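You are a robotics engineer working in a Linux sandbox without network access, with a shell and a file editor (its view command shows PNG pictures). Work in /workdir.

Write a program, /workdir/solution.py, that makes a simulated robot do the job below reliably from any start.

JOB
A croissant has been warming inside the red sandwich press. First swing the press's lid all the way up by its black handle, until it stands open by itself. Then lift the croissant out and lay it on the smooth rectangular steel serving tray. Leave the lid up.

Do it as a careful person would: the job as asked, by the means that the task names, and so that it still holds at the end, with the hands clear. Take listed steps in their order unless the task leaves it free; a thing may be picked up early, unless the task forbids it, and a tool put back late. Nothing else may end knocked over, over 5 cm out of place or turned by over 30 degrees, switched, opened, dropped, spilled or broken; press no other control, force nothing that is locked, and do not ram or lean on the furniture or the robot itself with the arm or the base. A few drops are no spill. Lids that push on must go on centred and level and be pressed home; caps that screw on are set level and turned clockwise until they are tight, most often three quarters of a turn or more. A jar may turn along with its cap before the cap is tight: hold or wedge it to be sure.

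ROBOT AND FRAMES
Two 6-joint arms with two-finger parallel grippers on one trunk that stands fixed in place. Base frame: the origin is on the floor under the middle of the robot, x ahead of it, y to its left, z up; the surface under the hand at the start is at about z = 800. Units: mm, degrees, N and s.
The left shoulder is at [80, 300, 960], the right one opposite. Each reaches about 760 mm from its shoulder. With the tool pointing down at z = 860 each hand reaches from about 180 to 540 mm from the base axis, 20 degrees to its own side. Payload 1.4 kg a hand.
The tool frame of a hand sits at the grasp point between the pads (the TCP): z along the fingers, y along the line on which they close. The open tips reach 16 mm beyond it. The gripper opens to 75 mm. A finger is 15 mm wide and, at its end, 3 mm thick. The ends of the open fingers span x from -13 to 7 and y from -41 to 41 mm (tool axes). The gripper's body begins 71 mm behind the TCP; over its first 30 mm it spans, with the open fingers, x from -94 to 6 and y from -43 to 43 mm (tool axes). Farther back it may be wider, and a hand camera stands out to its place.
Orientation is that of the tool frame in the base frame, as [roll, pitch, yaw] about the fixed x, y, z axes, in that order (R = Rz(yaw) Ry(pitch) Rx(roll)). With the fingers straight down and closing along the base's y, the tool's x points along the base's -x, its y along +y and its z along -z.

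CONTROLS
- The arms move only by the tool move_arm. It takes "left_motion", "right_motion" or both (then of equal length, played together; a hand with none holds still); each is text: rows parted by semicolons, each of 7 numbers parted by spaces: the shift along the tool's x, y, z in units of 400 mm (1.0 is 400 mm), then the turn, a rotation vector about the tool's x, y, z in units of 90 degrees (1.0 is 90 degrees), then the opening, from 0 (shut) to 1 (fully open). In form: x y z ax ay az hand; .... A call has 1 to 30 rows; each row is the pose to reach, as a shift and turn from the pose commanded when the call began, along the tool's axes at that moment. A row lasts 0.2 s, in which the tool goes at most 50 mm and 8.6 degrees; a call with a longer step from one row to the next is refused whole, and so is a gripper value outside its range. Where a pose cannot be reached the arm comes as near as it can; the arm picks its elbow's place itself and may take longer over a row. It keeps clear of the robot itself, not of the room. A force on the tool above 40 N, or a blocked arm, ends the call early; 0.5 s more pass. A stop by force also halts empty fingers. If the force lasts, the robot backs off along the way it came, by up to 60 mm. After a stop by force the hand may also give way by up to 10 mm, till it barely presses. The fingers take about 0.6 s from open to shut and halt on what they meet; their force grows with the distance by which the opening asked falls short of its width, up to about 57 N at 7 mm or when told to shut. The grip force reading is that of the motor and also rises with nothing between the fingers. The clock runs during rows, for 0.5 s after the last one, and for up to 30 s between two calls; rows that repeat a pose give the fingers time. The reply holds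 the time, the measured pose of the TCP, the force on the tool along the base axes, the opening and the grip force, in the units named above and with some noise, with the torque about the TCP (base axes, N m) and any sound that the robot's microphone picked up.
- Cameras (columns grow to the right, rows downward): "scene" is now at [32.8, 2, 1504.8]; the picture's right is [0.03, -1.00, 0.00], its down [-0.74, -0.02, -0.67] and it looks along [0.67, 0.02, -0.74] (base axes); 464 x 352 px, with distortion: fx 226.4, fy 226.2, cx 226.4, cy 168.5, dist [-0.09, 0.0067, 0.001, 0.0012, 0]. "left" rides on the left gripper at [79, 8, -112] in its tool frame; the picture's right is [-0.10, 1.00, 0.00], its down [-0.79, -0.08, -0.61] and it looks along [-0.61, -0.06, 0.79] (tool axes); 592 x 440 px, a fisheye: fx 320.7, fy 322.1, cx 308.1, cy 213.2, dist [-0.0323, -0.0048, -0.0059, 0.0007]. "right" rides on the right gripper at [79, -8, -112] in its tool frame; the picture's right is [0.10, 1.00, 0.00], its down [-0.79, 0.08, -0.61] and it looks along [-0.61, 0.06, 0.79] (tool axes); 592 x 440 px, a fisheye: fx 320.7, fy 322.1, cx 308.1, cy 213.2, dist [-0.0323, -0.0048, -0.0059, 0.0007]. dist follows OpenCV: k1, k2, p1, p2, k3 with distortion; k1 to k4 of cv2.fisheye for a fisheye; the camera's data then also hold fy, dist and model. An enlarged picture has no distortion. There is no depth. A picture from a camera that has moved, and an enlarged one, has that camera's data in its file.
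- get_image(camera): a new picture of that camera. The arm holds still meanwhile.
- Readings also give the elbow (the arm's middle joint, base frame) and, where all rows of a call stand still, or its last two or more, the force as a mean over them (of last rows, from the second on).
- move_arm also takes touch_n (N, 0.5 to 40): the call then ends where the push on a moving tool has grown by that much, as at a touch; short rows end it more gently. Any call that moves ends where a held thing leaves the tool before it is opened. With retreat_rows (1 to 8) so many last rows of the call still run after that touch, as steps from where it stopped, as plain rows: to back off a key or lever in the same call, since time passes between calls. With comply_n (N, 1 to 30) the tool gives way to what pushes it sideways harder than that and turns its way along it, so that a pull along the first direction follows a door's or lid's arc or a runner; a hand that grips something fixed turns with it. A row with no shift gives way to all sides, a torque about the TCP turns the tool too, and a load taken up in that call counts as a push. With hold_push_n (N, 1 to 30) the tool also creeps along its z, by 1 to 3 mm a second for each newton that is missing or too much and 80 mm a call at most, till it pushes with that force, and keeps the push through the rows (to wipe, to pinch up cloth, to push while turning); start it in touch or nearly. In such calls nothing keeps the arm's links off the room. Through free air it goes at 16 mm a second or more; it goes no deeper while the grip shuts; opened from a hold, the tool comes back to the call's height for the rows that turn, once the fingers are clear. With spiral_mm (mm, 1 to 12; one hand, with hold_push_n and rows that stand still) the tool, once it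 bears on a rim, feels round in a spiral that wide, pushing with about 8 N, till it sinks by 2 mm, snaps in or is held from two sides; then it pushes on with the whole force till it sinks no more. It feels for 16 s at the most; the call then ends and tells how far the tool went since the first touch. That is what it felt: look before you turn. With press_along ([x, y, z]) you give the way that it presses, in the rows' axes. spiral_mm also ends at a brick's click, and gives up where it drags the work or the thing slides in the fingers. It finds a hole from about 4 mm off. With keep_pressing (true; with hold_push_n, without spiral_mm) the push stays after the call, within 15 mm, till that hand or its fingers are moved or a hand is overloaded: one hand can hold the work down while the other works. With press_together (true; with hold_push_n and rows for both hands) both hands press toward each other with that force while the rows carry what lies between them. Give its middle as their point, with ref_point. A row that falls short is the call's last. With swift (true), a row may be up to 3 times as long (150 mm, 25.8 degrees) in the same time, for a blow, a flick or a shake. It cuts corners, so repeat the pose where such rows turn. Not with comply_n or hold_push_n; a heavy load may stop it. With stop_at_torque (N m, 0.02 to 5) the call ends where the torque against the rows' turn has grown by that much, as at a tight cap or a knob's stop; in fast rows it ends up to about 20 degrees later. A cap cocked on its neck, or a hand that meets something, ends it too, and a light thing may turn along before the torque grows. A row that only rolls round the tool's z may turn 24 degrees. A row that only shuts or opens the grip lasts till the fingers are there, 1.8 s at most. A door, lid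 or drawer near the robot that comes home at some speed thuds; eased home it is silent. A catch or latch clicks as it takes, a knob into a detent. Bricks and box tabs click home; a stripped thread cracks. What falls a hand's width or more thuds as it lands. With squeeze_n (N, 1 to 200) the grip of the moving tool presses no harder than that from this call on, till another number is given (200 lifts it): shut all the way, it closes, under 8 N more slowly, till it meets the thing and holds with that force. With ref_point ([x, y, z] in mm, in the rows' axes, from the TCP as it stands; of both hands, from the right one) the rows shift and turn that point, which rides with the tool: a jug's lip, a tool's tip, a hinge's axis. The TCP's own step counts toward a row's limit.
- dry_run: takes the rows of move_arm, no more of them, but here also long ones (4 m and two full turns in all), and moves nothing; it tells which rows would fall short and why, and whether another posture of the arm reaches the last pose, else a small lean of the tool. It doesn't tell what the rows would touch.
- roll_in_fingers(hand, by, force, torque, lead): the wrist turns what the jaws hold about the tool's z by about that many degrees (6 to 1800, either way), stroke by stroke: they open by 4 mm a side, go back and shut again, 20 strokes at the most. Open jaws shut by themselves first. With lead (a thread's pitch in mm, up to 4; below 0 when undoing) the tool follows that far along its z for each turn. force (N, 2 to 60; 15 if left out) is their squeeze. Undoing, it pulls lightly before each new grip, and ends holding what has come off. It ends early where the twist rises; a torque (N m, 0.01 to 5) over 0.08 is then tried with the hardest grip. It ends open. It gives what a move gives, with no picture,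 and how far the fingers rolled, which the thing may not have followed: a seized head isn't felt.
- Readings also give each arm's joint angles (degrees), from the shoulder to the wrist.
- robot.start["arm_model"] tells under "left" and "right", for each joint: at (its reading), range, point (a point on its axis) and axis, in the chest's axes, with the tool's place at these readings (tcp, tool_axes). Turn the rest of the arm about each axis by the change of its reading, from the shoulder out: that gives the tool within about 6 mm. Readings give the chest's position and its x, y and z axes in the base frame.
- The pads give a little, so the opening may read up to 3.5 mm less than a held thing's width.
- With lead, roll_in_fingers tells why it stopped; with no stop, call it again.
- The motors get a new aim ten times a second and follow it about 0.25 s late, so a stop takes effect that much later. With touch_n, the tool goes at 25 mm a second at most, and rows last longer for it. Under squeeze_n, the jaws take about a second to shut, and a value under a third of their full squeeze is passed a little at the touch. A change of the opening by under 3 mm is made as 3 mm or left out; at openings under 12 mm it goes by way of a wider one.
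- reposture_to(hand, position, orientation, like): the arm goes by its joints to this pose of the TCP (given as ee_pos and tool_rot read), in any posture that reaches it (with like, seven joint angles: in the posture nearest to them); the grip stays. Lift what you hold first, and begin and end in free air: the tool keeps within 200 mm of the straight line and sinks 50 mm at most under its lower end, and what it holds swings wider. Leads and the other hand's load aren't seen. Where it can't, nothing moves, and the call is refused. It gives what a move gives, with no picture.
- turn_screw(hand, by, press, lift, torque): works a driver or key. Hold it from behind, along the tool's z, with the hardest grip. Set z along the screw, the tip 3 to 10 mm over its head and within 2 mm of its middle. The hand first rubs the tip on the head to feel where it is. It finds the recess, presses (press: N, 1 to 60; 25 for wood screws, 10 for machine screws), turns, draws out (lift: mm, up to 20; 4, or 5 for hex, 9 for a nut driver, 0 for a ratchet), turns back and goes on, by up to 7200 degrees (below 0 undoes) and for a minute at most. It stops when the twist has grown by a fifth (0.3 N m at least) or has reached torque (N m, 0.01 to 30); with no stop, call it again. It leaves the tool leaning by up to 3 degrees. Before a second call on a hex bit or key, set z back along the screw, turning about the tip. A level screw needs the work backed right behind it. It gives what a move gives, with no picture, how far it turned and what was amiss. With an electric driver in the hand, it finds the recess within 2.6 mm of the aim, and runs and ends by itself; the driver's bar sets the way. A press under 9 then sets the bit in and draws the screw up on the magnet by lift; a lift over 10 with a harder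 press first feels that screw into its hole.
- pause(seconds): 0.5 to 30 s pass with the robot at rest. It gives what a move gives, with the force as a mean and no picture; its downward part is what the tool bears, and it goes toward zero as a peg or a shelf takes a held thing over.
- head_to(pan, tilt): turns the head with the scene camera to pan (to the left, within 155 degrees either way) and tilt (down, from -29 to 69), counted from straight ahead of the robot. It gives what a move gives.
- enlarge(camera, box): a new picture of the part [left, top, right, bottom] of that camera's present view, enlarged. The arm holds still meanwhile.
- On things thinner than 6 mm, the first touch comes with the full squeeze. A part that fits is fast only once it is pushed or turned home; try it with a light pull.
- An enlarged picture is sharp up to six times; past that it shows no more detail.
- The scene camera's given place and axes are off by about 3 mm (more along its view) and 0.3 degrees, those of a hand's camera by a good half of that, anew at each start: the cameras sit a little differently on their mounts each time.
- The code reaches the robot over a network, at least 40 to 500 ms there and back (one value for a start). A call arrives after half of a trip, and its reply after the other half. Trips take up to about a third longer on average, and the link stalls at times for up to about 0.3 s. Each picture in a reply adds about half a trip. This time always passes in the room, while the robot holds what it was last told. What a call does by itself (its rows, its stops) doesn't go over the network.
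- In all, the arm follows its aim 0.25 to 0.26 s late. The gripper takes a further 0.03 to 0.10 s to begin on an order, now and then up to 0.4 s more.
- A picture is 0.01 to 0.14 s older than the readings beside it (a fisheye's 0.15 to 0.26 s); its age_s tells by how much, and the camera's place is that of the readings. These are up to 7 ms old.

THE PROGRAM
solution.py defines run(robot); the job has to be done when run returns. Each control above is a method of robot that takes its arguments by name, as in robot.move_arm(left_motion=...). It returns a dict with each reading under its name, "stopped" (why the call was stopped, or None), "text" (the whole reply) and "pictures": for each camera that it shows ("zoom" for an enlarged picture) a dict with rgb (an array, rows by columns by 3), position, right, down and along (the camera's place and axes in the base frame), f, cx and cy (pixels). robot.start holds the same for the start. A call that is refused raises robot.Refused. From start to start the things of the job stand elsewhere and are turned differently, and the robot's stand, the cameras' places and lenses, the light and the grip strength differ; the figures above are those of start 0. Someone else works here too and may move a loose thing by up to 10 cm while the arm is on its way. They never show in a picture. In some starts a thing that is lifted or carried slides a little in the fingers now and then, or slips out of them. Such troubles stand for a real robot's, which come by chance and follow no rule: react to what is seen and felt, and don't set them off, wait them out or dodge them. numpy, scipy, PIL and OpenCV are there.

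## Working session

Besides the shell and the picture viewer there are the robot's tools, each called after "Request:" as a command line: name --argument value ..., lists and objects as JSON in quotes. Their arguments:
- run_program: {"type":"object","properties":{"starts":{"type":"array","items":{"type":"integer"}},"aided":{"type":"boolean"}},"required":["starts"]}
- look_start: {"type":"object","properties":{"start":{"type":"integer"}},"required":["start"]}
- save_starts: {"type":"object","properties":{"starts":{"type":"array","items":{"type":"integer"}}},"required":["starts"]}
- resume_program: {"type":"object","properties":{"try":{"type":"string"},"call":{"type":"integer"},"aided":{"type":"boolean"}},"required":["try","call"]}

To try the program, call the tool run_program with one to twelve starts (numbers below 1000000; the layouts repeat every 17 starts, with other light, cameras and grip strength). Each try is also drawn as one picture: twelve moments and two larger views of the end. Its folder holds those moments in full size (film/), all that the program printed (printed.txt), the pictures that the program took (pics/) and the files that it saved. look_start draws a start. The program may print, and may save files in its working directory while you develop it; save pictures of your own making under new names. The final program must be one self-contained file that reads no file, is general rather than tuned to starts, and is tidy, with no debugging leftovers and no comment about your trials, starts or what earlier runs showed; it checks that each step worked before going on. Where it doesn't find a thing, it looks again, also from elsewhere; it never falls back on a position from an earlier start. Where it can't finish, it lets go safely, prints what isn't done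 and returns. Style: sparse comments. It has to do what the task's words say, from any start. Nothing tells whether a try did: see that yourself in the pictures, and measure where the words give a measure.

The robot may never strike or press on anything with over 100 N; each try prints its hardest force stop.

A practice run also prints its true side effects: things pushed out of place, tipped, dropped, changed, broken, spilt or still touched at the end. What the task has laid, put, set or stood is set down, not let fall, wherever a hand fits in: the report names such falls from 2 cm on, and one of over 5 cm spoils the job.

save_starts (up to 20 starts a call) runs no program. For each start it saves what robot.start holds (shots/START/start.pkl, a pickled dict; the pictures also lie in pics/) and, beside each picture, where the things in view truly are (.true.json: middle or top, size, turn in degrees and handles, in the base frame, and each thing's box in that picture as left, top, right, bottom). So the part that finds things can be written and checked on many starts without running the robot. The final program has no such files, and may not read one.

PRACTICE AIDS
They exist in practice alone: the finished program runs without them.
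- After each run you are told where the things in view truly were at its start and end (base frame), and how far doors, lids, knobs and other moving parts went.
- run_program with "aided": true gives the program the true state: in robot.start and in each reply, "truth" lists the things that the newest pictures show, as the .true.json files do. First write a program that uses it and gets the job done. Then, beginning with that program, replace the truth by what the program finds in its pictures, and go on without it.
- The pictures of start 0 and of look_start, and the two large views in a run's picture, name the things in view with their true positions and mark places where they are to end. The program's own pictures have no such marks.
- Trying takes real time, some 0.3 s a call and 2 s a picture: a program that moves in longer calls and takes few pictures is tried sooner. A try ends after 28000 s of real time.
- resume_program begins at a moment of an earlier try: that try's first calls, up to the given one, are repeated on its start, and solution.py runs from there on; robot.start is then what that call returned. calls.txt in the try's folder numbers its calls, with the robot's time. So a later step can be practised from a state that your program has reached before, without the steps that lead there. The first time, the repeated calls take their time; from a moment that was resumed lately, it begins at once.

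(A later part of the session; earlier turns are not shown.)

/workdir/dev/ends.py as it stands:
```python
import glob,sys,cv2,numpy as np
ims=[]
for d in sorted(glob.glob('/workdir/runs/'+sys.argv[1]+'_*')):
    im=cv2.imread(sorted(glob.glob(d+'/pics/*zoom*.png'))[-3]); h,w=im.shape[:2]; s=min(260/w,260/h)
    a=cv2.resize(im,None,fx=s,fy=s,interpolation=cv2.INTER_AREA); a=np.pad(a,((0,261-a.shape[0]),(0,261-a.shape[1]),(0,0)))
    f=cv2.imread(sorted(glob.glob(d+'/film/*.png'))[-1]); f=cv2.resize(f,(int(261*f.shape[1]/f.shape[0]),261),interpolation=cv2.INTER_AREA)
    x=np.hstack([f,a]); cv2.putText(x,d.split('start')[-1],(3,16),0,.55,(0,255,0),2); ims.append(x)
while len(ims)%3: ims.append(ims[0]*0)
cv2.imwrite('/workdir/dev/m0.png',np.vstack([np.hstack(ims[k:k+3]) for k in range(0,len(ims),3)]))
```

Request:
run_program --starts '[3009,3010,3011,3012,3013,3014,3015,3016,3017,3018,3019,3020]' --aided false

```text
start 3009: the program ran to its end; ended at 100 s after 80 calls; force stops 0; side effects: none; picture: runs/027_start3009/film.png
truly, at the start (base frame, mm): sandwich press plate middle [545.0, 140.0, 903.0], turned to 4.3 degrees (shut 0.0, open 100.0); serving tray middle [503.0, -198.0, 807.0], turned -142.0 degrees; ham and cheese sandwich middle [340.0, 380.0, 815.0]; syrup bottle middle [470.0, -420.0, 920.0], turned -180.0 degrees; sandwich press switch middle [429.0, 30.0, 828.0], turned to -7.0 degrees (shut -7.0, open 7.0); sandwich press middle [566.0, 140.0, 834.0], turned -90.0 degrees; cream key middle [565.0, 515.0, 1085.0], slid to -0.0 (shut 0.0, open 4.0); highball middle [742.0, -320.0, 1145.0], turned -105.0 degrees
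truly, at the end (base frame, mm): sandwich press plate middle [729.0, 140.0, 1006.0], turned to 100.0 degrees (shut 0.0, open 100.0); wholemeal croissant middle [467.0, -143.0, 820.0]; serving tray middle [502.0, -197.0, 807.0], turned -142.0 degrees; ham and cheese sandwich middle [340.0, 380.0, 815.0]; syrup bottle middle [470.0, -420.0, 920.0], turned -180.0 degrees; cream key middle [565.0, 515.0, 1085.0], slid to -0.0 (shut 0.0, open 4.0); sandwich press switch middle [429.0, 30.0, 828.0], turned to -7.0 degrees (shut -7.0, open 7.0); power switch of the cream whipper middle [559.0, 645.0, 1000.0], turned to 90.0 degrees (shut 0.0, open 90.0); sandwich press middle [566.0, 140.0, 834.0], turned -90.0 degrees
truly, parts that move: sandwich press plate turns from 0 (shut) to 100 (open) degrees: 4.3 at the start, 4.3 to 100 on the way, 100 at the end; sandwich press switch turns from -7 (shut) to 7 (open) degrees: -7 at the start, -7 to -7 on the way, -7 at the end; cream key slides from 0 (shut) to 4 (open) mm: -0 at the start, -0 to -0 on the way, -0 at the end; power switch of the cream whipper turns from 0 (shut) to 90 (open) degrees: 90 at the start, 90 to 90 on the way, 90 at the end; cream well lid turns from 0 (shut) to 88 (open) degrees: -0 at the start, -0 to -0 on the way, -0 at the end
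Done: the lid stands open and the croissant lies on the tray.

start 3010: the program ran to its end; ended at 132 s after 80 calls; force stops 0; side effects: none; picture: runs/027_start3010/film.png
truly, at the start (base frame, mm): sandwich press plate middle [545.0, 190.0, 903.0], turned to 4.3 degrees (shut 0.0, open 100.0); wholemeal croissant middle [517.0, 190.0, 869.0]; serving tray middle [448.0, -176.0, 807.0], turned 175.0 degrees; ham and cheese sandwich middle [340.0, 430.0, 815.0]; syrup bottle middle [470.0, -370.0, 920.0], turned -180.0 degrees; sandwich press switch middle [429.0, 80.0, 828.0], turned to -7.0 degrees (shut -7.0, open 7.0); sandwich press middle [566.0, 190.0, 834.0], turned -90.0 degrees; cream key middle [565.0, 565.0, 1085.0], slid to -0.0 (shut 0.0, open 4.0)
truly, at the end (base frame, mm): sandwich press plate middle [729.0, 190.0, 1006.0], turned to 100.0 degrees (shut 0.0, open 100.0); wholemeal croissant middle [463.0, -157.0, 820.0]; serving tray middle [445.0, -176.0, 807.0], turned 175.0 degrees; ham and cheese sandwich middle [340.0, 430.0, 815.0]; syrup bottle middle [470.0, -370.0, 920.0], turned -180.0 degrees; sandwich press switch middle [429.0, 80.0, 828.0], turned to -7.0 degrees (shut -7.0, open 7.0); sandwich press middle [566.0, 190.0, 834.0], turned -90.0 degrees; cream key middle [565.0, 565.0, 1085.0], slid to -0.0 (shut 0.0, open 4.0)
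truly, parts that move: sandwich press plate turns from 0 (shut) to 100 (open) degrees: 4.3 at the start, 4.1 to 100 on the way, 100 at the end; sandwich press switch turns from -7 (shut) to 7 (open) degrees: -7 at the start, -7 to -7 on the way, -7 at the end; cream key slides from 0 (shut) to 4 (open) mm: -0 at the start, -0 to -0 on the way, -0 at the end; cream well lid turns from 0 (shut) to 88 (open) degrees: -0 at the start, -0 to -0 on the way, -0 at the end
Done: the lid stands open and the croissant lies on the tray.

start 3011: the program ran to its end; ended at 96 s after 80 calls; force stops 0; side effects: none; picture: runs/027_start3011/film.png
truly, at the start (base frame, mm): sandwich press plate middle [595.0, 190.0, 903.0], turned to 4.3 degrees (shut 0.0, open 100.0); wholemeal croissant middle [567.0, 190.0, 869.0]; serving tray middle [455.0, -155.0, 807.0], turned 116.0 degrees; ham and cheese sandwich middle [390.0, 430.0, 815.0]; syrup bottle middle [520.0, -370.0, 920.0], turned -180.0 degrees; sandwich press switch middle [479.0, 80.0, 828.0], turned to -7.0 degrees (shut -7.0, open 7.0); sandwich press middle [616.0, 190.0, 834.0], turned -90.0 degrees
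truly, at the end (base frame, mm): sandwich press plate middle [779.0, 190.0, 1006.0], turned to 100.0 degrees (shut 0.0, open 100.0); wholemeal croissant middle [436.0, -168.0, 819.0]; serving tray middle [455.0, -155.0, 807.0], turned 117.0 degrees; ham and cheese sandwich middle [390.0, 430.0, 815.0]; syrup bottle middle [520.0, -370.0, 920.0], turned -180.0 degrees; sandwich press switch middle [479.0, 80.0, 828.0], turned to -7.0 degrees (shut -7.0, open 7.0); sandwich press middle [616.0, 190.0, 834.0], turned -90.0 degrees
truly, parts that move: sandwich press plate turns from 0 (shut) to 100 (open) degrees: 4.3 at the start, 4.3 to 100 on the way, 100 at the end; sandwich press switch turns from -7 (shut) to 7 (open) degrees: -7 at the start, -7 to -7 on the way, -7 at the end; cream key slides from 0 (shut) to 4 (open) mm: -0 at the start, -0 to -0 on the way, -0 at the end; cream well lid turns from 0 (shut) to 88 (open) degrees: -0 at the start, -0 to -0 on the way, -0 at the end
Done: the lid stands open and the croissant lies on the tray.

start 3012: the program ran to its end; ended at 117 s after 85 calls; force stops 0; side effects: none; picture: runs/027_start3012/film.png
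truly, at the start (base frame, mm): sandwich press plate middle [595.0, 190.0, 903.0], turned to 4.3 degrees (shut 0.0, open 100.0); wholemeal croissant middle [567.0, 190.0, 869.0]; serving tray middle [497.0, -148.0, 807.0], turned -169.0 degrees; ham and cheese sandwich middle [390.0, 430.0, 815.0]; syrup bottle middle [520.0, -370.0, 920.0], turned -180.0 degrees; sandwich press switch middle [479.0, 80.0, 828.0], turned to -7.0 degrees (shut -7.0, open 7.0); sandwich press middle [616.0, 190.0, 834.0], turned -90.0 degrees
truly, at the end (base frame, mm): sandwich press plate middle [779.0, 190.0, 1006.0], turned to 100.0 degrees (shut 0.0, open 100.0); wholemeal croissant middle [495.0, -128.0, 820.0]; serving tray middle [494.0, -148.0, 807.0], turned -168.0 degrees; ham and cheese sandwich middle [390.0, 430.0, 815.0]; syrup bottle middle [520.0, -370.0, 920.0], turned -180.0 degrees; sandwich press switch middle [479.0, 80.0, 828.0], turned to -7.0 degrees (shut -7.0, open 7.0); sandwich press middle [616.0, 190.0, 834.0], turned -90.0 degrees; cream key middle [615.0, 565.0, 1085.0], slid to -0.0 (shut 0.0, open 4.0)
truly, parts that move: sandwich press plate turns from 0 (shut) to 100 (open) degrees: 4.3 at the start, 4.3 to 100 on the way, 100 at the end; sandwich press switch turns from -7 (shut) to 7 (open) degrees: -7 at the start, -7 to -7 on the way, -7 at the end; cream key slides from 0 (shut) to 4 (open) mm: -0 at the start, -0 to -0 on the way, -0 at the end; cream well lid turns from 0 (shut) to 88 (open) degrees: -0 at the start, -0 to -0 on the way, -0 at the end
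Done: the lid stands open and the croissant lies on the tray.

start 3013: the program ran to its end; ended at 111 s after 82 calls; force stops 0; side effects: none; picture: runs/027_start3013/film.png
truly, at the start (base frame, mm): sandwich press plate middle [595.0, 190.0, 903.0], turned to 4.3 degrees (shut 0.0, open 100.0); wholemeal croissant middle [567.0, 190.0, 869.0]; serving tray middle [539.0, -157.0, 807.0], turned -81.0 degrees; ham and cheese sandwich middle [390.0, 430.0, 815.0]; syrup bottle middle [520.0, -370.0, 920.0], turned -180.0 degrees; sandwich press switch middle [479.0, 80.0, 828.0], turned to -7.0 degrees (shut -7.0, open 7.0); sandwich press middle [616.0, 190.0, 834.0], turned -90.0 degrees
truly, at the end (base frame, mm): sandwich press plate middle [779.0, 190.0, 1006.0], turned to 100.0 degrees (shut 0.0, open 100.0); wholemeal croissant middle [501.0, -174.0, 820.0]; serving tray middle [538.0, -157.0, 807.0], turned -81.0 degrees; ham and cheese sandwich middle [390.0, 430.0, 815.0]; syrup bottle middle [520.0, -370.0, 920.0], turned -180.0 degrees; sandwich press switch middle [479.0, 80.0, 828.0], turned to -7.0 degrees (shut -7.0, open 7.0); sandwich press middle [616.0, 190.0, 834.0], turned -90.0 degrees; cream key middle [615.0, 565.0, 1085.0], slid to -0.0 (shut 0.0, open 4.0)
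truly, parts that move: sandwich press plate turns from 0 (shut) to 100 (open) degrees: 4.3 at the start, 4.3 to 100 on the way, 100 at the end; sandwich press switch turns from -7 (shut) to 7 (open) degrees: -7 at the start, -7 to -7 on the way, -7 at the end; cream key slides from 0 (shut) to 4 (open) mm: -0 at the start, -0 to -0 on the way, -0 at the end; cream well lid turns from 0 (shut) to 88 (open) degrees: -0 at the start, -0 to -0 on the way, -0 at the end
Done: the lid stands open and the croissant lies on the tray.

start 3014: the program ran to its end; ended at 105 s after 82 calls; force stops 0; side effects: none; picture: runs/027_start3014/film.png
truly, at the start (base frame, mm): sandwich press plate middle [545.0, 90.0, 903.0], turned to 4.3 degrees (shut 0.0, open 100.0); serving tray middle [442.0, -222.0, 807.0], turned -99.0 degrees; ham and cheese sandwich middle [340.0, 330.0, 815.0]; syrup bottle middle [470.0, -470.0, 920.0], turned -180.0 degrees; sandwich press switch middle [429.0, -20.0, 828.0], turned to -7.0 degrees (shut -7.0, open 7.0); sandwich press middle [566.0, 90.0, 834.0], turned -90.0 degrees; cream key middle [565.0, 465.0, 1085.0], slid to -0.0 (shut 0.0, open 4.0); power switch of the cream whipper middle [559.0, 595.0, 1000.0], turned to 90.0 degrees (shut 0.0, open 90.0); highball middle [742.0, -370.0, 1145.0], turned -105.0 degrees
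truly, at the end (base frame, mm): sandwich press plate middle [729.0, 90.0, 1006.0], turned to 100.0 degrees (shut 0.0, open 100.0); wholemeal croissant middle [406.0, -221.0, 820.0]; serving tray middle [441.0, -221.0, 807.0], turned -99.0 degrees; ham and cheese sandwich middle [340.0, 330.0, 815.0]; syrup bottle middle [470.0, -470.0, 920.0], turned -180.0 degrees; cream key middle [565.0, 465.0, 1085.0], slid to -0.0 (shut 0.0, open 4.0); power switch of the cream whipper middle [559.0, 595.0, 1000.0], turned to 90.0 degrees (shut 0.0, open 90.0)
truly, parts that move: sandwich press plate turns from 0 (shut) to 100 (open) degrees: 4.3 at the start, 4.3 to 100 on the way, 100 at the end; sandwich press switch turns from -7 (shut) to 7 (open) degrees: -7 at the start, -7 to -7 on the way, -7 at the end; cream key slides from 0 (shut) to 4 (open) mm: -0 at the start, -0 to -0 on the way, -0 at the end; power switch of the cream whipper turns from 0 (shut) to 90 (open) degrees: 90 at the start, 90 to 90 on the way, 90 at the end; cream well lid turns from 0 (shut) to 88 (open) degrees: -0 at the start, -0 to -0 on the way, -0 at the end
Done: the lid stands open and the croissant lies on the tray.

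start 3015: the program ran to its end; ended at 103 s after 82 calls; force stops 0; side effects: none; picture: runs/027_start3015/film.png
truly, at the start (base frame, mm): sandwich press plate middle [545.0, 190.0, 903.0], turned to 4.3 degrees (shut 0.0, open 100.0); wholemeal croissant middle [517.0, 190.0, 869.0]; serving tray middle [507.0, -168.0, 807.0], turned 94.0 degrees; ham and cheese sandwich middle [340.0, 430.0, 815.0]; syrup bottle middle [470.0, -370.0, 920.0], turned -180.0 degrees; sandwich press switch middle [429.0, 80.0, 828.0], turned to -7.0 degrees (shut -7.0, open 7.0); sandwich press middle [566.0, 190.0, 834.0], turned -90.0 degrees; cream key middle [565.0, 565.0, 1085.0], slid to -0.0 (shut 0.0, open 4.0)
truly, at the end (base frame, mm): sandwich press plate middle [729.0, 190.0, 1006.0], turned to 100.0 degrees (shut 0.0, open 100.0); wholemeal croissant middle [487.0, -158.0, 820.0]; serving tray middle [507.0, -165.0, 807.0], turned 93.0 degrees; ham and cheese sandwich middle [340.0, 430.0, 815.0]; syrup bottle middle [470.0, -370.0, 920.0], turned -180.0 degrees; sandwich press switch middle [429.0, 80.0, 828.0], turned to -7.0 degrees (shut -7.0, open 7.0); cream key middle [565.0, 565.0, 1085.0], slid to -0.0 (shut 0.0, open 4.0); sandwich press middle [566.0, 190.0, 834.0], turned -90.0 degrees
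truly, parts that move: sandwich press plate turns from 0 (shut) to 100 (open) degrees: 4.3 at the start, 4.3 to 100 on the way, 100 at the end; sandwich press switch turns from -7 (shut) to 7 (open) degrees: -7 at the start, -7 to -7 on the way, -7 at the end; cream key slides from 0 (shut) to 4 (open) mm: -0 at the start, -0 to -0 on the way, -0 at the end; cream well lid turns from 0 (shut) to 88 (open) degrees: -0 at the start, -0 to -0 on the way, -0 at the end
Done: the lid stands open and the croissant lies on the tray.

start 3016: the program ran to its end; ended at 112 s after 83 calls; force stops 0; side effects: none; picture: runs/027_start3016/film.png
truly, at the start (base frame, mm): sandwich press plate middle [595.0, 140.0, 903.0], turned to 4.3 degrees (shut 0.0, open 100.0); wholemeal croissant middle [567.0, 140.0, 869.0]; serving tray middle [405.0, -181.0, 807.0], turned 1.0 degrees; ham and cheese sandwich middle [390.0, 380.0, 815.0]; syrup bottle middle [520.0, -420.0, 920.0], turned -180.0 degrees; sandwich press switch middle [479.0, 30.0, 828.0], turned to -7.0 degrees (shut -7.0, open 7.0); sandwich press middle [616.0, 140.0, 834.0], turned -90.0 degrees; cream key middle [615.0, 515.0, 1085.0], slid to -0.0 (shut 0.0, open 4.0)
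truly, at the end (base frame, mm): sandwich press plate middle [779.0, 140.0, 1006.0], turned to 100.0 degrees (shut 0.0, open 100.0); wholemeal croissant middle [418.0, -157.0, 820.0]; serving tray middle [402.0, -179.0, 807.0], turned 1.0 degrees; ham and cheese sandwich middle [390.0, 380.0, 815.0]; syrup bottle middle [520.0, -420.0, 920.0], turned -180.0 degrees; cream key middle [615.0, 515.0, 1085.0], slid to -0.0 (shut 0.0, open 4.0); sandwich press switch middle [479.0, 30.0, 828.0], turned to -7.0 degrees (shut -7.0, open 7.0)
truly, parts that move: sandwich press plate turns from 0 (shut) to 100 (open) degrees: 4.3 at the start, 4.3 to 100 on the way, 100 at the end; sandwich press switch turns from -7 (shut) to 7 (open) degrees: -7 at the start, -7 to -7 on the way, -7 at the end; cream key slides from 0 (shut) to 4 (open) mm: -0 at the start, -0 to -0 on the way, -0 at the end; cream well lid turns from 0 (shut) to 88 (open) degrees: -0 at the start, -0 to -0 on the way, -0 at the end
Done: the lid stands open and the croissant lies on the tray.

start 3017: the program ran to its end; ended at 118 s after 81 calls; force stops 0; side effects: none; picture: runs/027_start3017/film.png
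truly, at the start (base frame, mm): sandwich press plate middle [545.0, 190.0, 903.0], turned to 4.3 degrees (shut 0.0, open 100.0); wholemeal croissant middle [517.0, 190.0, 869.0]; serving tray middle [557.0, -123.0, 807.0], turned 177.0 degrees; ham and cheese sandwich middle [340.0, 430.0, 815.0]; syrup bottle middle [470.0, -370.0, 920.0], turned -180.0 degrees; sandwich press switch middle [429.0, 80.0, 828.0], turned to -7.0 degrees (shut -7.0, open 7.0); sandwich press middle [566.0, 190.0, 834.0], turned -90.0 degrees; cream key middle [565.0, 565.0, 1085.0], slid to -0.0 (shut 0.0, open 4.0)
truly, at the end (base frame, mm): sandwich press plate middle [729.0, 190.0, 1006.0], turned to 100.0 degrees (shut 0.0, open 100.0); wholemeal croissant middle [564.0, -78.0, 819.0]; serving tray middle [557.0, -121.0, 807.0], turned 177.0 degrees; ham and cheese sandwich middle [340.0, 430.0, 815.0]; syrup bottle middle [470.0, -370.0, 920.0], turned -180.0 degrees; sandwich press switch middle [429.0, 80.0, 828.0], turned to -7.0 degrees (shut -7.0, open 7.0); cream key middle [565.0, 565.0, 1085.0], slid to -0.0 (shut 0.0, open 4.0); sandwich press middle [566.0, 190.0, 834.0], turned -90.0 degrees
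truly, parts that move: sandwich press plate turns from 0 (shut) to 100 (open) degrees: 4.3 at the start, 3.9 to 100 on the way, 100 at the end; sandwich press switch turns from -7 (shut) to 7 (open) degrees: -7 at the start, -7 to -7 on the way, -7 at the end; cream key slides from 0 (shut) to 4 (open) mm: -0 at the start, -0 to -0 on the way, -0 at the end; cream well lid turns from 0 (shut) to 88 (open) degrees: -0 at the start, -0 to -0 on the way, -0 at the end
Done: the lid stands open and the croissant lies on the tray.

start 3018: the program ran to its end; ended at 101 s after 79 calls; force stops 0; side effects: none; picture: runs/027_start3018/film.png
truly, at the start (base frame, mm): sandwich press plate middle [545.0, 190.0, 903.0], turned to 4.3 degrees (shut 0.0, open 100.0); wholemeal croissant middle [517.0, 190.0, 869.0]; serving tray middle [403.0, -143.0, 807.0], turned -167.0 degrees; ham and cheese sandwich middle [340.0, 430.0, 815.0]; syrup bottle middle [470.0, -370.0, 920.0], turned -180.0 degrees; sandwich press switch middle [429.0, 80.0, 828.0], turned to -7.0 degrees (shut -7.0, open 7.0); sandwich press middle [566.0, 190.0, 834.0], turned -90.0 degrees; cream key middle [565.0, 565.0, 1085.0], slid to -0.0 (shut 0.0, open 4.0)
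truly, at the end (base frame, mm): sandwich press plate middle [729.0, 190.0, 1006.0], turned to 100.0 degrees (shut 0.0, open 100.0); wholemeal croissant middle [408.0, -111.0, 820.0]; serving tray middle [403.0, -143.0, 807.0], turned -167.0 degrees; ham and cheese sandwich middle [340.0, 430.0, 815.0]; syrup bottle middle [470.0, -370.0, 920.0], turned -180.0 degrees; sandwich press switch middle [429.0, 80.0, 828.0], turned to -7.0 degrees (shut -7.0, open 7.0); sandwich press middle [566.0, 190.0, 834.0], turned -90.0 degrees; cream key middle [565.0, 565.0, 1085.0], slid to -0.0 (shut 0.0, open 4.0)
truly, parts that move: sandwich press plate turns from 0 (shut) to 100 (open) degrees: 4.3 at the start, 4.3 to 100 on the way, 100 at the end; sandwich press switch turns from -7 (shut) to 7 (open) degrees: -7 at the start, -7 to -7 on the way, -7 at the end; cream key slides from 0 (shut) to 4 (open) mm: -0 at the start, -0 to -0 on the way, -0 at the end; cream well lid turns from 0 (shut) to 88 (open) degrees: -0 at the start, -0 to -0 on the way, -0 at the end
Done: the lid stands open and the croissant lies on the tray.

start 3019: the program ran to its end; ended at 132 s after 79 calls; force stops 0; side effects: none; picture: runs/027_start3019/film.png
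truly, at the start (base frame, mm): sandwich press plate middle [545.0, 190.0, 903.0], turned to 4.3 degrees (shut 0.0, open 100.0); wholemeal croissant middle [517.0, 190.0, 869.0]; serving tray middle [539.0, -169.0, 807.0], turned -68.0 degrees; ham and cheese sandwich middle [340.0, 430.0, 815.0]; syrup bottle middle [470.0, -370.0, 920.0], turned -180.0 degrees; sandwich press switch middle [429.0, 80.0, 828.0], turned to -7.0 degrees (shut -7.0, open 7.0); sandwich press middle [566.0, 190.0, 834.0], turned -90.0 degrees; cream key middle [565.0, 565.0, 1085.0], slid to -0.0 (shut 0.0, open 4.0)
truly, at the end (base frame, mm): sandwich press plate middle [729.0, 190.0, 1006.0], turned to 100.0 degrees (shut 0.0, open 100.0); wholemeal croissant middle [529.0, -175.0, 819.0]; serving tray middle [539.0, -168.0, 807.0], turned -68.0 degrees; ham and cheese sandwich middle [340.0, 430.0, 815.0]; syrup bottle middle [470.0, -370.0, 920.0], turned -180.0 degrees; sandwich press switch middle [429.0, 80.0, 828.0], turned to -7.0 degrees (shut -7.0, open 7.0); sandwich press middle [566.0, 190.0, 834.0], turned -90.0 degrees; cream key middle [565.0, 565.0, 1085.0], slid to -0.0 (shut 0.0, open 4.0)
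truly, parts that move: sandwich press plate turns from 0 (shut) to 100 (open) degrees: 4.3 at the start, 3.8 to 100 on the way, 100 at the end; sandwich press switch turns from -7 (shut) to 7 (open) degrees: -7 at the start, -7 to -7 on the way, -7 at the end; cream key slides from 0 (shut) to 4 (open) mm: -0 at the start, -0 to -0 on the way, -0 at the end; cream well lid turns from 0 (shut) to 88 (open) degrees: -0 at the start, -0 to -0 on the way, -0 at the end
Done: the lid stands open and the croissant lies on the tray.

start 3020: the program ran to its end; ended at 120 s after 88 calls; force stops 0; side effects: none; picture: runs/027_start3020/film.png
truly, at the start (base frame, mm): sandwich press plate middle [595.0, 140.0, 903.0], turned to 4.3 degrees (shut 0.0, open 100.0); wholemeal croissant middle [567.0, 140.0, 869.0]; serving tray middle [517.0, -160.0, 807.0], turned -78.0 degrees; ham and cheese sandwich middle [390.0, 380.0, 815.0]; syrup bottle middle [520.0, -420.0, 920.0], turned -180.0 degrees; sandwich press switch middle [479.0, 30.0, 828.0], turned to -7.0 degrees (shut -7.0, open 7.0); sandwich press middle [616.0, 140.0, 834.0], turned -90.0 degrees; cream key middle [615.0, 515.0, 1085.0], slid to -0.0 (shut 0.0, open 4.0)
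truly, at the end (base frame, mm): sandwich press plate middle [780.0, 140.0, 1006.0], turned to 100.0 degrees (shut 0.0, open 100.0); wholemeal croissant middle [480.0, -166.0, 820.0]; serving tray middle [515.0, -159.0, 807.0], turned -78.0 degrees; ham and cheese sandwich middle [390.0, 380.0, 815.0]; syrup bottle middle [520.0, -420.0, 920.0], turned -180.0 degrees; cream key middle [615.0, 515.0, 1085.0], slid to -0.0 (shut 0.0, open 4.0); sandwich press switch middle [479.0, 31.0, 828.0], turned to -7.0 degrees (shut -7.0, open 7.0)
truly, parts that move: sandwich press plate turns from 0 (shut) to 100 (open) degrees: 4.3 at the start, 4.3 to 100 on the way, 100 at the end; sandwich press switch turns from -7 (shut) to 7 (open) degrees: -7 at the start, -7 to -7 on the way, -7 at the end; cream key slides from 0 (shut) to 4 (open) mm: -0 at the start, -0 to -0 on the way, -0 at the end; cream well lid turns from 0 (shut) to 88 (open) degrees: -0 at the start, -0 to -0 on the way, -0 at the end
Done: the lid stands open and the croissant lies on the tray.
```

Request:
run_program --starts '[3021,3022,3023,3024,3025,41234,160803,299792,455009,602214,741852,918273]' --aided false

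```text
start 3021: the program ran to its end; ended at 108 s after 80 calls; force stops 0; side effects: none; picture: runs/028_start3021/film.png
truly, at the start (base frame, mm): sandwich press plate middle [545.0, 190.0, 903.0], turned to 4.3 degrees (shut 0.0, open 100.0); wholemeal croissant middle [517.0, 190.0, 869.0]; serving tray middle [358.0, -129.0, 807.0], turned -7.0 degrees; ham and cheese sandwich middle [340.0, 430.0, 815.0]; syrup bottle middle [470.0, -370.0, 920.0], turned -180.0 degrees; sandwich press switch middle [429.0, 80.0, 828.0], turned to -7.0 degrees (shut -7.0, open 7.0); sandwich press middle [566.0, 190.0, 834.0], turned -90.0 degrees; cream key middle [565.0, 565.0, 1085.0], slid to -0.0 (shut 0.0, open 4.0)
truly, at the end (base frame, mm): sandwich press plate middle [729.0, 190.0, 1006.0], turned to 100.0 degrees (shut 0.0, open 100.0); wholemeal croissant middle [379.0, -126.0, 819.0]; serving tray middle [365.0, -135.0, 807.0], turned -9.0 degrees; ham and cheese sandwich middle [340.0, 430.0, 815.0]; syrup bottle middle [470.0, -370.0, 920.0], turned -180.0 degrees; sandwich press switch middle [429.0, 80.0, 828.0], turned to -7.0 degrees (shut -7.0, open 7.0); sandwich press middle [566.0, 190.0, 834.0], turned -90.0 degrees; cream key middle [565.0, 565.0, 1085.0], slid to -0.0 (shut 0.0, open 4.0)
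truly, parts that move: sandwich press plate turns from 0 (shut) to 100 (open) degrees: 4.3 at the start, 4.1 to 100 on the way, 100 at the end; sandwich press switch turns from -7 (shut) to 7 (open) degrees: -7 at the start, -7 to -7 on the way, -7 at the end; cream key slides from 0 (shut) to 4 (open) mm: -0 at the start, -0 to -0 on the way, -0 at the end; cream well lid turns from 0 (shut) to 88 (open) degrees: -0 at the start, -0 to -0 on the way, -0 at the end
Done: the lid stands open and the croissant lies on the tray.

start 3022: the program ran to its end; ended at 131 s after 79 calls; force stops 0; side effects: none; picture: runs/028_start3022/film.png
truly, at the start (base frame, mm): sandwich press plate middle [545.0, 190.0, 903.0], turned to 4.3 degrees (shut 0.0, open 100.0); wholemeal croissant middle [517.0, 190.0, 869.0]; serving tray middle [450.0, -157.0, 807.0], turned 57.0 degrees; ham and cheese sandwich middle [340.0, 430.0, 815.0]; syrup bottle middle [470.0, -370.0, 920.0], turned -180.0 degrees; sandwich press switch middle [429.0, 80.0, 828.0], turned to -7.0 degrees (shut -7.0, open 7.0); sandwich press middle [566.0, 190.0, 834.0], turned -90.0 degrees; cream key middle [565.0, 565.0, 1085.0], slid to -0.0 (shut 0.0, open 4.0)
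truly, at the end (base frame, mm): sandwich press plate middle [729.0, 190.0, 1006.0], turned to 100.0 degrees (shut 0.0, open 100.0); wholemeal croissant middle [425.0, -141.0, 819.0]; serving tray middle [449.0, -151.0, 807.0], turned 57.0 degrees; ham and cheese sandwich middle [340.0, 430.0, 815.0]; syrup bottle middle [470.0, -370.0, 920.0], turned -180.0 degrees; sandwich press switch middle [429.0, 80.0, 828.0], turned to -7.0 degrees (shut -7.0, open 7.0); sandwich press middle [566.0, 190.0, 834.0], turned -90.0 degrees; cream key middle [565.0, 565.0, 1085.0], slid to -0.0 (shut 0.0, open 4.0)
truly, parts that move: sandwich press plate turns from 0 (shut) to 100 (open) degrees: 4.3 at the start, 3.9 to 100 on the way, 100 at the end; sandwich press switch turns from -7 (shut) to 7 (open) degrees: -7 at the start, -7 to -7 on the way, -7 at the end; cream key slides from 0 (shut) to 4 (open) mm: -0 at the start, -0 to -0 on the way, -0 at the end; cream well lid turns from 0 (shut) to 88 (open) degrees: -0 at the start, -0 to -0 on the way, -0 at the end
Done: the lid stands open and the croissant lies on the tray.

start 3023: the program ran to its end; ended at 119 s after 76 calls; force stops 0; side effects: none; picture: runs/028_start3023/film.png
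truly, at the start (base frame, mm): sandwich press plate middle [545.0, 190.0, 903.0], turned to 4.3 degrees (shut 0.0, open 100.0); wholemeal croissant middle [517.0, 190.0, 869.0]; serving tray middle [422.0, -140.0, 807.0], turned 160.0 degrees; ham and cheese sandwich middle [340.0, 430.0, 815.0]; syrup bottle middle [470.0, -370.0, 920.0], turned -180.0 degrees; sandwich press switch middle [429.0, 80.0, 828.0], turned to -7.0 degrees (shut -7.0, open 7.0); sandwich press middle [566.0, 190.0, 834.0], turned -90.0 degrees; cream key middle [565.0, 565.0, 1085.0], slid to -0.0 (shut 0.0, open 4.0)
truly, at the end (base frame, mm): sandwich press plate middle [729.0, 190.0, 1006.0], turned to 100.0 degrees (shut 0.0, open 100.0); wholemeal croissant middle [422.0, -117.0, 820.0]; serving tray middle [421.0, -140.0, 807.0], turned 160.0 degrees; ham and cheese sandwich middle [340.0, 430.0, 815.0]; syrup bottle middle [470.0, -370.0, 920.0], turned -180.0 degrees; sandwich press switch middle [429.0, 80.0, 828.0], turned to -7.0 degrees (shut -7.0, open 7.0); sandwich press middle [566.0, 190.0, 834.0], turned -90.0 degrees; cream key middle [565.0, 565.0, 1085.0], slid to -0.0 (shut 0.0, open 4.0)
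truly, parts that move: sandwich press plate turns from 0 (shut) to 100 (open) degrees: 4.3 at the start, 4.2 to 100 on the way, 100 at the end; sandwich press switch turns from -7 (shut) to 7 (open) degrees: -7 at the start, -7 to -7 on the way, -7 at the end; cream key slides from 0 (shut) to 4 (open) mm: -0 at the start, -0 to -0 on the way, -0 at the end; cream well lid turns from 0 (shut) to 88 (open) degrees: -0 at the start, -0 to -0 on the way, -0 at the end
Done: the lid stands open and the croissant lies on the tray.

start 3024: the program ran to its end; ended at 119 s after 80 calls; force stops 0; side effects: none; picture: runs/028_start3024/film.png
truly, at the start (base frame, mm): sandwich press plate middle [545.0, 190.0, 903.0], turned to 4.3 degrees (shut 0.0, open 100.0); wholemeal croissant middle [517.0, 190.0, 869.0]; serving tray middle [406.0, -153.0, 807.0], turned 124.0 degrees; ham and cheese sandwich middle [340.0, 430.0, 815.0]; syrup bottle middle [470.0, -370.0, 920.0], turned -180.0 degrees; sandwich press switch middle [429.0, 80.0, 828.0], turned to -7.0 degrees (shut -7.0, open 7.0); sandwich press middle [566.0, 190.0, 834.0], turned -90.0 degrees; cream key middle [565.0, 565.0, 1085.0], slid to -0.0 (shut 0.0, open 4.0)
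truly, at the end (base frame, mm): sandwich press plate middle [729.0, 190.0, 1006.0], turned to 100.0 degrees (shut 0.0, open 100.0); wholemeal croissant middle [386.0, -162.0, 820.0]; serving tray middle [402.0, -152.0, 807.0], turned 124.0 degrees; ham and cheese sandwich middle [340.0, 430.0, 815.0]; syrup bottle middle [470.0, -370.0, 920.0], turned -180.0 degrees; sandwich press switch middle [429.0, 80.0, 828.0], turned to -7.0 degrees (shut -7.0, open 7.0); sandwich press middle [566.0, 190.0, 834.0], turned -90.0 degrees; cream key middle [565.0, 565.0, 1085.0], slid to -0.0 (shut 0.0, open 4.0)
truly, parts that move: sandwich press plate turns from 0 (shut) to 100 (open) degrees: 4.3 at the start, 4.3 to 100 on the way, 100 at the end; sandwich press switch turns from -7 (shut) to 7 (open) degrees: -7 at the start, -7 to -7 on the way, -7 at the end; cream key slides from 0 (shut) to 4 (open) mm: -0 at the start, -0 to -0 on the way, -0 at the end; cream well lid turns from 0 (shut) to 88 (open) degrees: -0 at the start, -0 to -0 on the way, -0 at the end
Done: the lid stands open and the croissant lies on the tray.

start 3025: the program ran to its end; ended at 102 s after 82 calls; force stops 0; side effects: none; picture: runs/028_start3025/film.png
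truly, at the start (base frame, mm): sandwich press plate middle [545.0, 140.0, 903.0], turned to 4.3 degrees (shut 0.0, open 100.0); serving tray middle [389.0, -146.0, 807.0], turned -97.0 degrees; ham and cheese sandwich middle [340.0, 380.0, 815.0]; syrup bottle middle [470.0, -420.0, 920.0], turned -180.0 degrees; sandwich press switch middle [429.0, 30.0, 828.0], turned to -7.0 degrees (shut -7.0, open 7.0); sandwich press middle [566.0, 140.0, 834.0], turned -90.0 degrees; cream key middle [565.0, 515.0, 1085.0], slid to -0.0 (shut 0.0, open 4.0); power switch of the cream whipper middle [559.0, 645.0, 1000.0], turned to 90.0 degrees (shut 0.0, open 90.0); highball middle [742.0, -320.0, 1145.0], turned -105.0 degrees
truly, at the end (base frame, mm): sandwich press plate middle [729.0, 140.0, 1006.0], turned to 100.0 degrees (shut 0.0, open 100.0); wholemeal croissant middle [363.0, -142.0, 819.0]; serving tray middle [388.0, -146.0, 807.0], turned -97.0 degrees; ham and cheese sandwich middle [340.0, 380.0, 815.0]; syrup bottle middle [470.0, -420.0, 920.0], turned -180.0 degrees; cream key middle [565.0, 515.0, 1085.0], slid to -0.0 (shut 0.0, open 4.0); sandwich press switch middle [429.0, 30.0, 828.0], turned to -7.0 degrees (shut -7.0, open 7.0); sandwich press middle [566.0, 140.0, 834.0], turned -90.0 degrees; power switch of the cream whipper middle [559.0, 645.0, 1000.0], turned to 90.0 degrees (shut 0.0, open 90.0)
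truly, parts that move: sandwich press plate turns from 0 (shut) to 100 (open) degrees: 4.3 at the start, 4.1 to 100 on the way, 100 at the end; sandwich press switch turns from -7 (shut) to 7 (open) degrees: -7 at the start, -7 to -7 on the way, -7 at the end; cream key slides from 0 (shut) to 4 (open) mm: -0 at the start, -0 to -0 on the way, -0 at the end; power switch of the cream whipper turns from 0 (shut) to 90 (open) degrees: 90 at the start, 90 to 90 on the way, 90 at the end; cream well lid turns from 0 (shut) to 88 (open) degrees: -0 at the start, -0 to -0 on the way, -0 at the end
Done: the lid stands open and the croissant lies on the tray.

start 41234: the program ran to its end; ended at 102 s after 81 calls; force stops 0; side effects: none; picture: runs/028_start41234/film.png
truly, at the start (base frame, mm): sandwich press plate middle [545.0, 190.0, 903.0], turned to 4.3 degrees (shut 0.0, open 100.0); wholemeal croissant middle [517.0, 190.0, 869.0]; serving tray middle [403.0, -143.0, 807.0], turned -167.0 degrees; ham and cheese sandwich middle [340.0, 430.0, 815.0]; syrup bottle middle [470.0, -370.0, 920.0], turned -180.0 degrees; sandwich press switch middle [429.0, 80.0, 828.0], turned to -7.0 degrees (shut -7.0, open 7.0); sandwich press middle [566.0, 190.0, 834.0], turned -90.0 degrees; cream key middle [565.0, 565.0, 1085.0], slid to -0.0 (shut 0.0, open 4.0)
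truly, at the end (base frame, mm): sandwich press plate middle [729.0, 190.0, 1006.0], turned to 100.0 degrees (shut 0.0, open 100.0); wholemeal croissant middle [408.0, -114.0, 820.0]; serving tray middle [403.0, -143.0, 807.0], turned -167.0 degrees; ham and cheese sandwich middle [340.0, 430.0, 815.0]; syrup bottle middle [470.0, -370.0, 920.0], turned -180.0 degrees; sandwich press switch middle [429.0, 80.0, 828.0], turned to -7.0 degrees (shut -7.0, open 7.0); sandwich press middle [566.0, 190.0, 834.0], turned -90.0 degrees; cream key middle [565.0, 565.0, 1085.0], slid to -0.0 (shut 0.0, open 4.0)
truly, parts that move: sandwich press plate turns from 0 (shut) to 100 (open) degrees: 4.3 at the start, 4.3 to 100 on the way, 100 at the end; sandwich press switch turns from -7 (shut) to 7 (open) degrees: -7 at the start, -7 to -7 on the way, -7 at the end; cream key slides from 0 (shut) to 4 (open) mm: -0 at the start, -0 to -0 on the way, -0 at the end; cream well lid turns from 0 (shut) to 88 (open) degrees: -0 at the start, -0 to -0 on the way, -0 at the end
Done: the lid stands open and the croissant lies on the tray.

start 160803: the program ran to its end; ended at 100 s after 78 calls; force stops 0; side effects: none; picture: runs/028_start160803/film.png
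truly, at the start (base frame, mm): sandwich press plate middle [545.0, 140.0, 903.0], turned to 4.3 degrees (shut 0.0, open 100.0); serving tray middle [503.0, -198.0, 807.0], turned -142.0 degrees; ham and cheese sandwich middle [340.0, 380.0, 815.0]; syrup bottle middle [470.0, -420.0, 920.0], turned -180.0 degrees; sandwich press switch middle [429.0, 30.0, 828.0], turned to -7.0 degrees (shut -7.0, open 7.0); sandwich press middle [566.0, 140.0, 834.0], turned -90.0 degrees; cream key middle [565.0, 515.0, 1085.0], slid to -0.0 (shut 0.0, open 4.0); power switch of the cream whipper middle [559.0, 645.0, 1000.0], turned to 90.0 degrees (shut 0.0, open 90.0); highball middle [742.0, -320.0, 1145.0], turned -105.0 degrees
truly, at the end (base frame, mm): sandwich press plate middle [729.0, 140.0, 1006.0], turned to 100.0 degrees (shut 0.0, open 100.0); wholemeal croissant middle [491.0, -156.0, 820.0]; serving tray middle [502.0, -198.0, 807.0], turned -142.0 degrees; ham and cheese sandwich middle [340.0, 380.0, 815.0]; syrup bottle middle [470.0, -420.0, 920.0], turned -180.0 degrees; cream key middle [565.0, 515.0, 1085.0], slid to -0.0 (shut 0.0, open 4.0); sandwich press switch middle [429.0, 30.0, 828.0], turned to -7.0 degrees (shut -7.0, open 7.0); power switch of the cream whipper middle [559.0, 645.0, 1000.0], turned to 90.0 degrees (shut 0.0, open 90.0); sandwich press middle [566.0, 140.0, 834.0], turned -90.0 degrees
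truly, parts that move: sandwich press plate turns from 0 (shut) to 100 (open) degrees: 4.3 at the start, 4.3 to 100 on the way, 100 at the end; sandwich press switch turns from -7 (shut) to 7 (open) degrees: -7 at the start, -7 to -7 on the way, -7 at the end; cream key slides from 0 (shut) to 4 (open) mm: -0 at the start, -0 to -0 on the way, -0 at the end; power switch of the cream whipper turns from 0 (shut) to 90 (open) degrees: 90 at the start, 90 to 90 on the way, 90 at the end; cream well lid turns from 0 (shut) to 88 (open) degrees: -0 at the start, -0 to -0 on the way, -0 at the end
Done: the lid stands open and the croissant lies on the tray.

start 299792: the program ran to its end; ended at 111 s after 77 calls; force stops 0; side effects: none; picture: runs/028_start299792/film.png
truly, at the start (base frame, mm): sandwich press plate middle [545.0, 190.0, 903.0], turned to 4.3 degrees (shut 0.0, open 100.0); wholemeal croissant middle [517.0, 190.0, 869.0]; serving tray middle [422.0, -140.0, 807.0], turned 160.0 degrees; ham and cheese sandwich middle [340.0, 430.0, 815.0]; syrup bottle middle [470.0, -370.0, 920.0], turned -180.0 degrees; sandwich press switch middle [429.0, 80.0, 828.0], turned to -7.0 degrees (shut -7.0, open 7.0); sandwich press middle [566.0, 190.0, 834.0], turned -90.0 degrees; cream key middle [565.0, 565.0, 1085.0], slid to -0.0 (shut 0.0, open 4.0)
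truly, at the end (base frame, mm): sandwich press plate middle [729.0, 190.0, 1006.0], turned to 100.0 degrees (shut 0.0, open 100.0); wholemeal croissant middle [413.0, -112.0, 820.0]; serving tray middle [421.0, -140.0, 807.0], turned 160.0 degrees; ham and cheese sandwich middle [340.0, 430.0, 815.0]; syrup bottle middle [470.0, -370.0, 920.0], turned -180.0 degrees; sandwich press switch middle [429.0, 80.0, 828.0], turned to -7.0 degrees (shut -7.0, open 7.0); sandwich press middle [566.0, 190.0, 834.0], turned -90.0 degrees; cream key middle [565.0, 565.0, 1085.0], slid to -0.0 (shut 0.0, open 4.0)
truly, parts that move: sandwich press plate turns from 0 (shut) to 100 (open) degrees: 4.3 at the start, 4.3 to 100 on the way, 100 at the end; sandwich press switch turns from -7 (shut) to 7 (open) degrees: -7 at the start, -7 to -7 on the way, -7 at the end; cream key slides from 0 (shut) to 4 (open) mm: -0 at the start, -0 to -0 on the way, -0 at the end; cream well lid turns from 0 (shut) to 88 (open) degrees: -0 at the start, -0 to -0 on the way, -0 at the end
Done: the lid stands open and the croissant lies on the tray.

start 455009: the program ran to its end; ended at 115 s after 81 calls; force stops 0; side effects: none; picture: runs/028_start455009/film.png
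truly, at the start (base frame, mm): sandwich press plate middle [595.0, 190.0, 903.0], turned to 4.3 degrees (shut 0.0, open 100.0); wholemeal croissant middle [567.0, 190.0, 869.0]; serving tray middle [539.0, -157.0, 807.0], turned -81.0 degrees; ham and cheese sandwich middle [390.0, 430.0, 815.0]; syrup bottle middle [520.0, -370.0, 920.0], turned -180.0 degrees; sandwich press switch middle [479.0, 80.0, 828.0], turned to -7.0 degrees (shut -7.0, open 7.0); sandwich press middle [616.0, 190.0, 834.0], turned -90.0 degrees
truly, at the end (base frame, mm): sandwich press plate middle [781.0, 188.0, 1006.0], turned to 100.0 degrees (shut 0.0, open 100.0); wholemeal croissant middle [508.0, -176.0, 819.0]; serving tray middle [537.0, -157.0, 807.0], turned -81.0 degrees; ham and cheese sandwich middle [390.0, 430.0, 815.0]; syrup bottle middle [520.0, -370.0, 920.0], turned -180.0 degrees; sandwich press switch middle [479.0, 83.0, 828.0], turned to -7.0 degrees (shut -7.0, open 7.0); sandwich press middle [618.0, 191.0, 834.0], turned -91.0 degrees; cream key middle [615.0, 565.0, 1085.0], slid to -0.0 (shut 0.0, open 4.0)
truly, parts that move: sandwich press plate turns from 0 (shut) to 100 (open) degrees: 4.3 at the start, 4.3 to 100 on the way, 100 at the end; sandwich press switch turns from -7 (shut) to 7 (open) degrees: -7 at the start, -7 to -7 on the way, -7 at the end; cream key slides from 0 (shut) to 4 (open) mm: -0 at the start, -0 to -0 on the way, -0 at the end; cream well lid turns from 0 (shut) to 88 (open) degrees: -0 at the start, -0 to -0 on the way, -0 at the end
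Done: the lid stands open and the croissant lies on the tray.

start 602214: the program ran to its end; ended at 108 s after 77 calls; force stops 0; side effects: none; picture: runs/028_start602214/film.png
truly, at the start (base frame, mm): sandwich press plate middle [545.0, 190.0, 903.0], turned to 4.3 degrees (shut 0.0, open 100.0); wholemeal croissant middle [517.0, 190.0, 869.0]; serving tray middle [507.0, -168.0, 807.0], turned 94.0 degrees; ham and cheese sandwich middle [340.0, 430.0, 815.0]; syrup bottle middle [470.0, -370.0, 920.0], turned -180.0 degrees; sandwich press switch middle [429.0, 80.0, 828.0], turned to -7.0 degrees (shut -7.0, open 7.0); sandwich press middle [566.0, 190.0, 834.0], turned -90.0 degrees; cream key middle [565.0, 565.0, 1085.0], slid to -0.0 (shut 0.0, open 4.0)
truly, at the end (base frame, mm): sandwich press plate middle [729.0, 190.0, 1006.0], turned to 100.0 degrees (shut 0.0, open 100.0); wholemeal croissant middle [471.0, -181.0, 820.0]; serving tray middle [502.0, -169.0, 807.0], turned 94.0 degrees; ham and cheese sandwich middle [340.0, 430.0, 815.0]; syrup bottle middle [470.0, -370.0, 920.0], turned -180.0 degrees; sandwich press switch middle [429.0, 80.0, 828.0], turned to -7.0 degrees (shut -7.0, open 7.0); sandwich press middle [566.0, 190.0, 834.0], turned -90.0 degrees; cream key middle [565.0, 565.0, 1085.0], slid to -0.0 (shut 0.0, open 4.0)
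truly, parts that move: sandwich press plate turns from 0 (shut) to 100 (open) degrees: 4.3 at the start, 4.3 to 100 on the way, 100 at the end; sandwich press switch turns from -7 (shut) to 7 (open) degrees: -7 at the start, -7 to -7 on the way, -7 at the end; cream key slides from 0 (shut) to 4 (open) mm: -0 at the start, -0 to -0 on the way, -0 at the end; cream well lid turns from 0 (shut) to 88 (open) degrees: -0 at the start, -0 to -0 on the way, -0 at the end
Done: the lid stands open and the croissant lies on the tray.

start 741852: the program ran to its end; ended at 113 s after 77 calls; force stops 0; side effects: none; picture: runs/028_start741852/film.png
truly, at the start (base frame, mm): sandwich press plate middle [545.0, 190.0, 903.0], turned to 4.3 degrees (shut 0.0, open 100.0); wholemeal croissant middle [517.0, 190.0, 869.0]; serving tray middle [507.0, -168.0, 807.0], turned 94.0 degrees; ham and cheese sandwich middle [340.0, 430.0, 815.0]; syrup bottle middle [470.0, -370.0, 920.0], turned -180.0 degrees; sandwich press switch middle [429.0, 80.0, 828.0], turned to -7.0 degrees (shut -7.0, open 7.0); sandwich press middle [566.0, 190.0, 834.0], turned -90.0 degrees; cream key middle [565.0, 565.0, 1085.0], slid to -0.0 (shut 0.0, open 4.0)
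truly, at the end (base frame, mm): sandwich press plate middle [729.0, 190.0, 1006.0], turned to 100.0 degrees (shut 0.0, open 100.0); wholemeal croissant middle [487.0, -159.0, 820.0]; serving tray middle [507.0, -166.0, 807.0], turned 93.0 degrees; ham and cheese sandwich middle [340.0, 430.0, 815.0]; syrup bottle middle [470.0, -370.0, 920.0], turned -180.0 degrees; sandwich press switch middle [429.0, 80.0, 828.0], turned to -7.0 degrees (shut -7.0, open 7.0); cream key middle [565.0, 565.0, 1085.0], slid to -0.0 (shut 0.0, open 4.0); sandwich press middle [566.0, 190.0, 834.0], turned -90.0 degrees
truly, parts that move: sandwich press plate turns from 0 (shut) to 100 (open) degrees: 4.3 at the start, 4.3 to 100 on the way, 100 at the end; sandwich press switch turns from -7 (shut) to 7 (open) degrees: -7 at the start, -7 to -7 on the way, -7 at the end; cream key slides from 0 (shut) to 4 (open) mm: -0 at the start, -0 to -0 on the way, -0 at the end; cream well lid turns from 0 (shut) to 88 (open) degrees: -0 at the start, -0 to -0 on the way, -0 at the end
Done: the lid stands open and the croissant lies on the tray.

start 918273: the program ran to its end; ended at 107 s after 74 calls; force stops 0; side effects: none; picture: runs/028_start918273/film.png
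truly, at the start (base frame, mm): sandwich press plate middle [545.0, 190.0, 903.0], turned to 4.3 degrees (shut 0.0, open 100.0); wholemeal croissant middle [517.0, 190.0, 869.0]; serving tray middle [448.0, -176.0, 807.0], turned 175.0 degrees; ham and cheese sandwich middle [340.0, 430.0, 815.0]; syrup bottle middle [470.0, -370.0, 920.0], turned -180.0 degrees; sandwich press switch middle [429.0, 80.0, 828.0], turned to -7.0 degrees (shut -7.0, open 7.0); sandwich press middle [566.0, 190.0, 834.0], turned -90.0 degrees; cream key middle [565.0, 565.0, 1085.0], slid to -0.0 (shut 0.0, open 4.0)
truly, at the end (base frame, mm): sandwich press plate middle [729.0, 190.0, 1006.0], turned to 100.0 degrees (shut 0.0, open 100.0); wholemeal croissant middle [455.0, -149.0, 819.0]; serving tray middle [448.0, -176.0, 807.0], turned 175.0 degrees; ham and cheese sandwich middle [340.0, 430.0, 815.0]; syrup bottle middle [470.0, -370.0, 920.0], turned -180.0 degrees; sandwich press switch middle [429.0, 80.0, 828.0], turned to -7.0 degrees (shut -7.0, open 7.0); sandwich press middle [566.0, 190.0, 834.0], turned -90.0 degrees; cream key middle [565.0, 565.0, 1085.0], slid to -0.0 (shut 0.0, open 4.0)
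truly, parts that move: sandwich press plate turns from 0 (shut) to 100 (open) degrees: 4.3 at the start, 3.8 to 100 on the way, 100 at the end; sandwich press switch turns from -7 (shut) to 7 (open) degrees: -7 at the start, -7 to -7 on the way, -7 at the end; cream key slides from 0 (shut) to 4 (open) mm: -0 at the start, -0 to -0 on the way, -0 at the end; cream well lid turns from 0 (shut) to 88 (open) degrees: -0 at the start, -0 to -0 on the way, -0 at the end
Done: the lid stands open and the croissant lies on the tray.
```

```bash
cd /workdir && python dev/ends.py 027 && cp dev/m0.png dev/e27.png && python dev/ends.py 028 && cp dev/m0.png dev/e28.png; md5sum solution.py dev/final_v3.py
```

```text
3b650581ee7434ec799aa5d16a0de2c4  solution.py
3b650581ee7434ec799aa5d16a0de2c4  dev/final_v3.py
```

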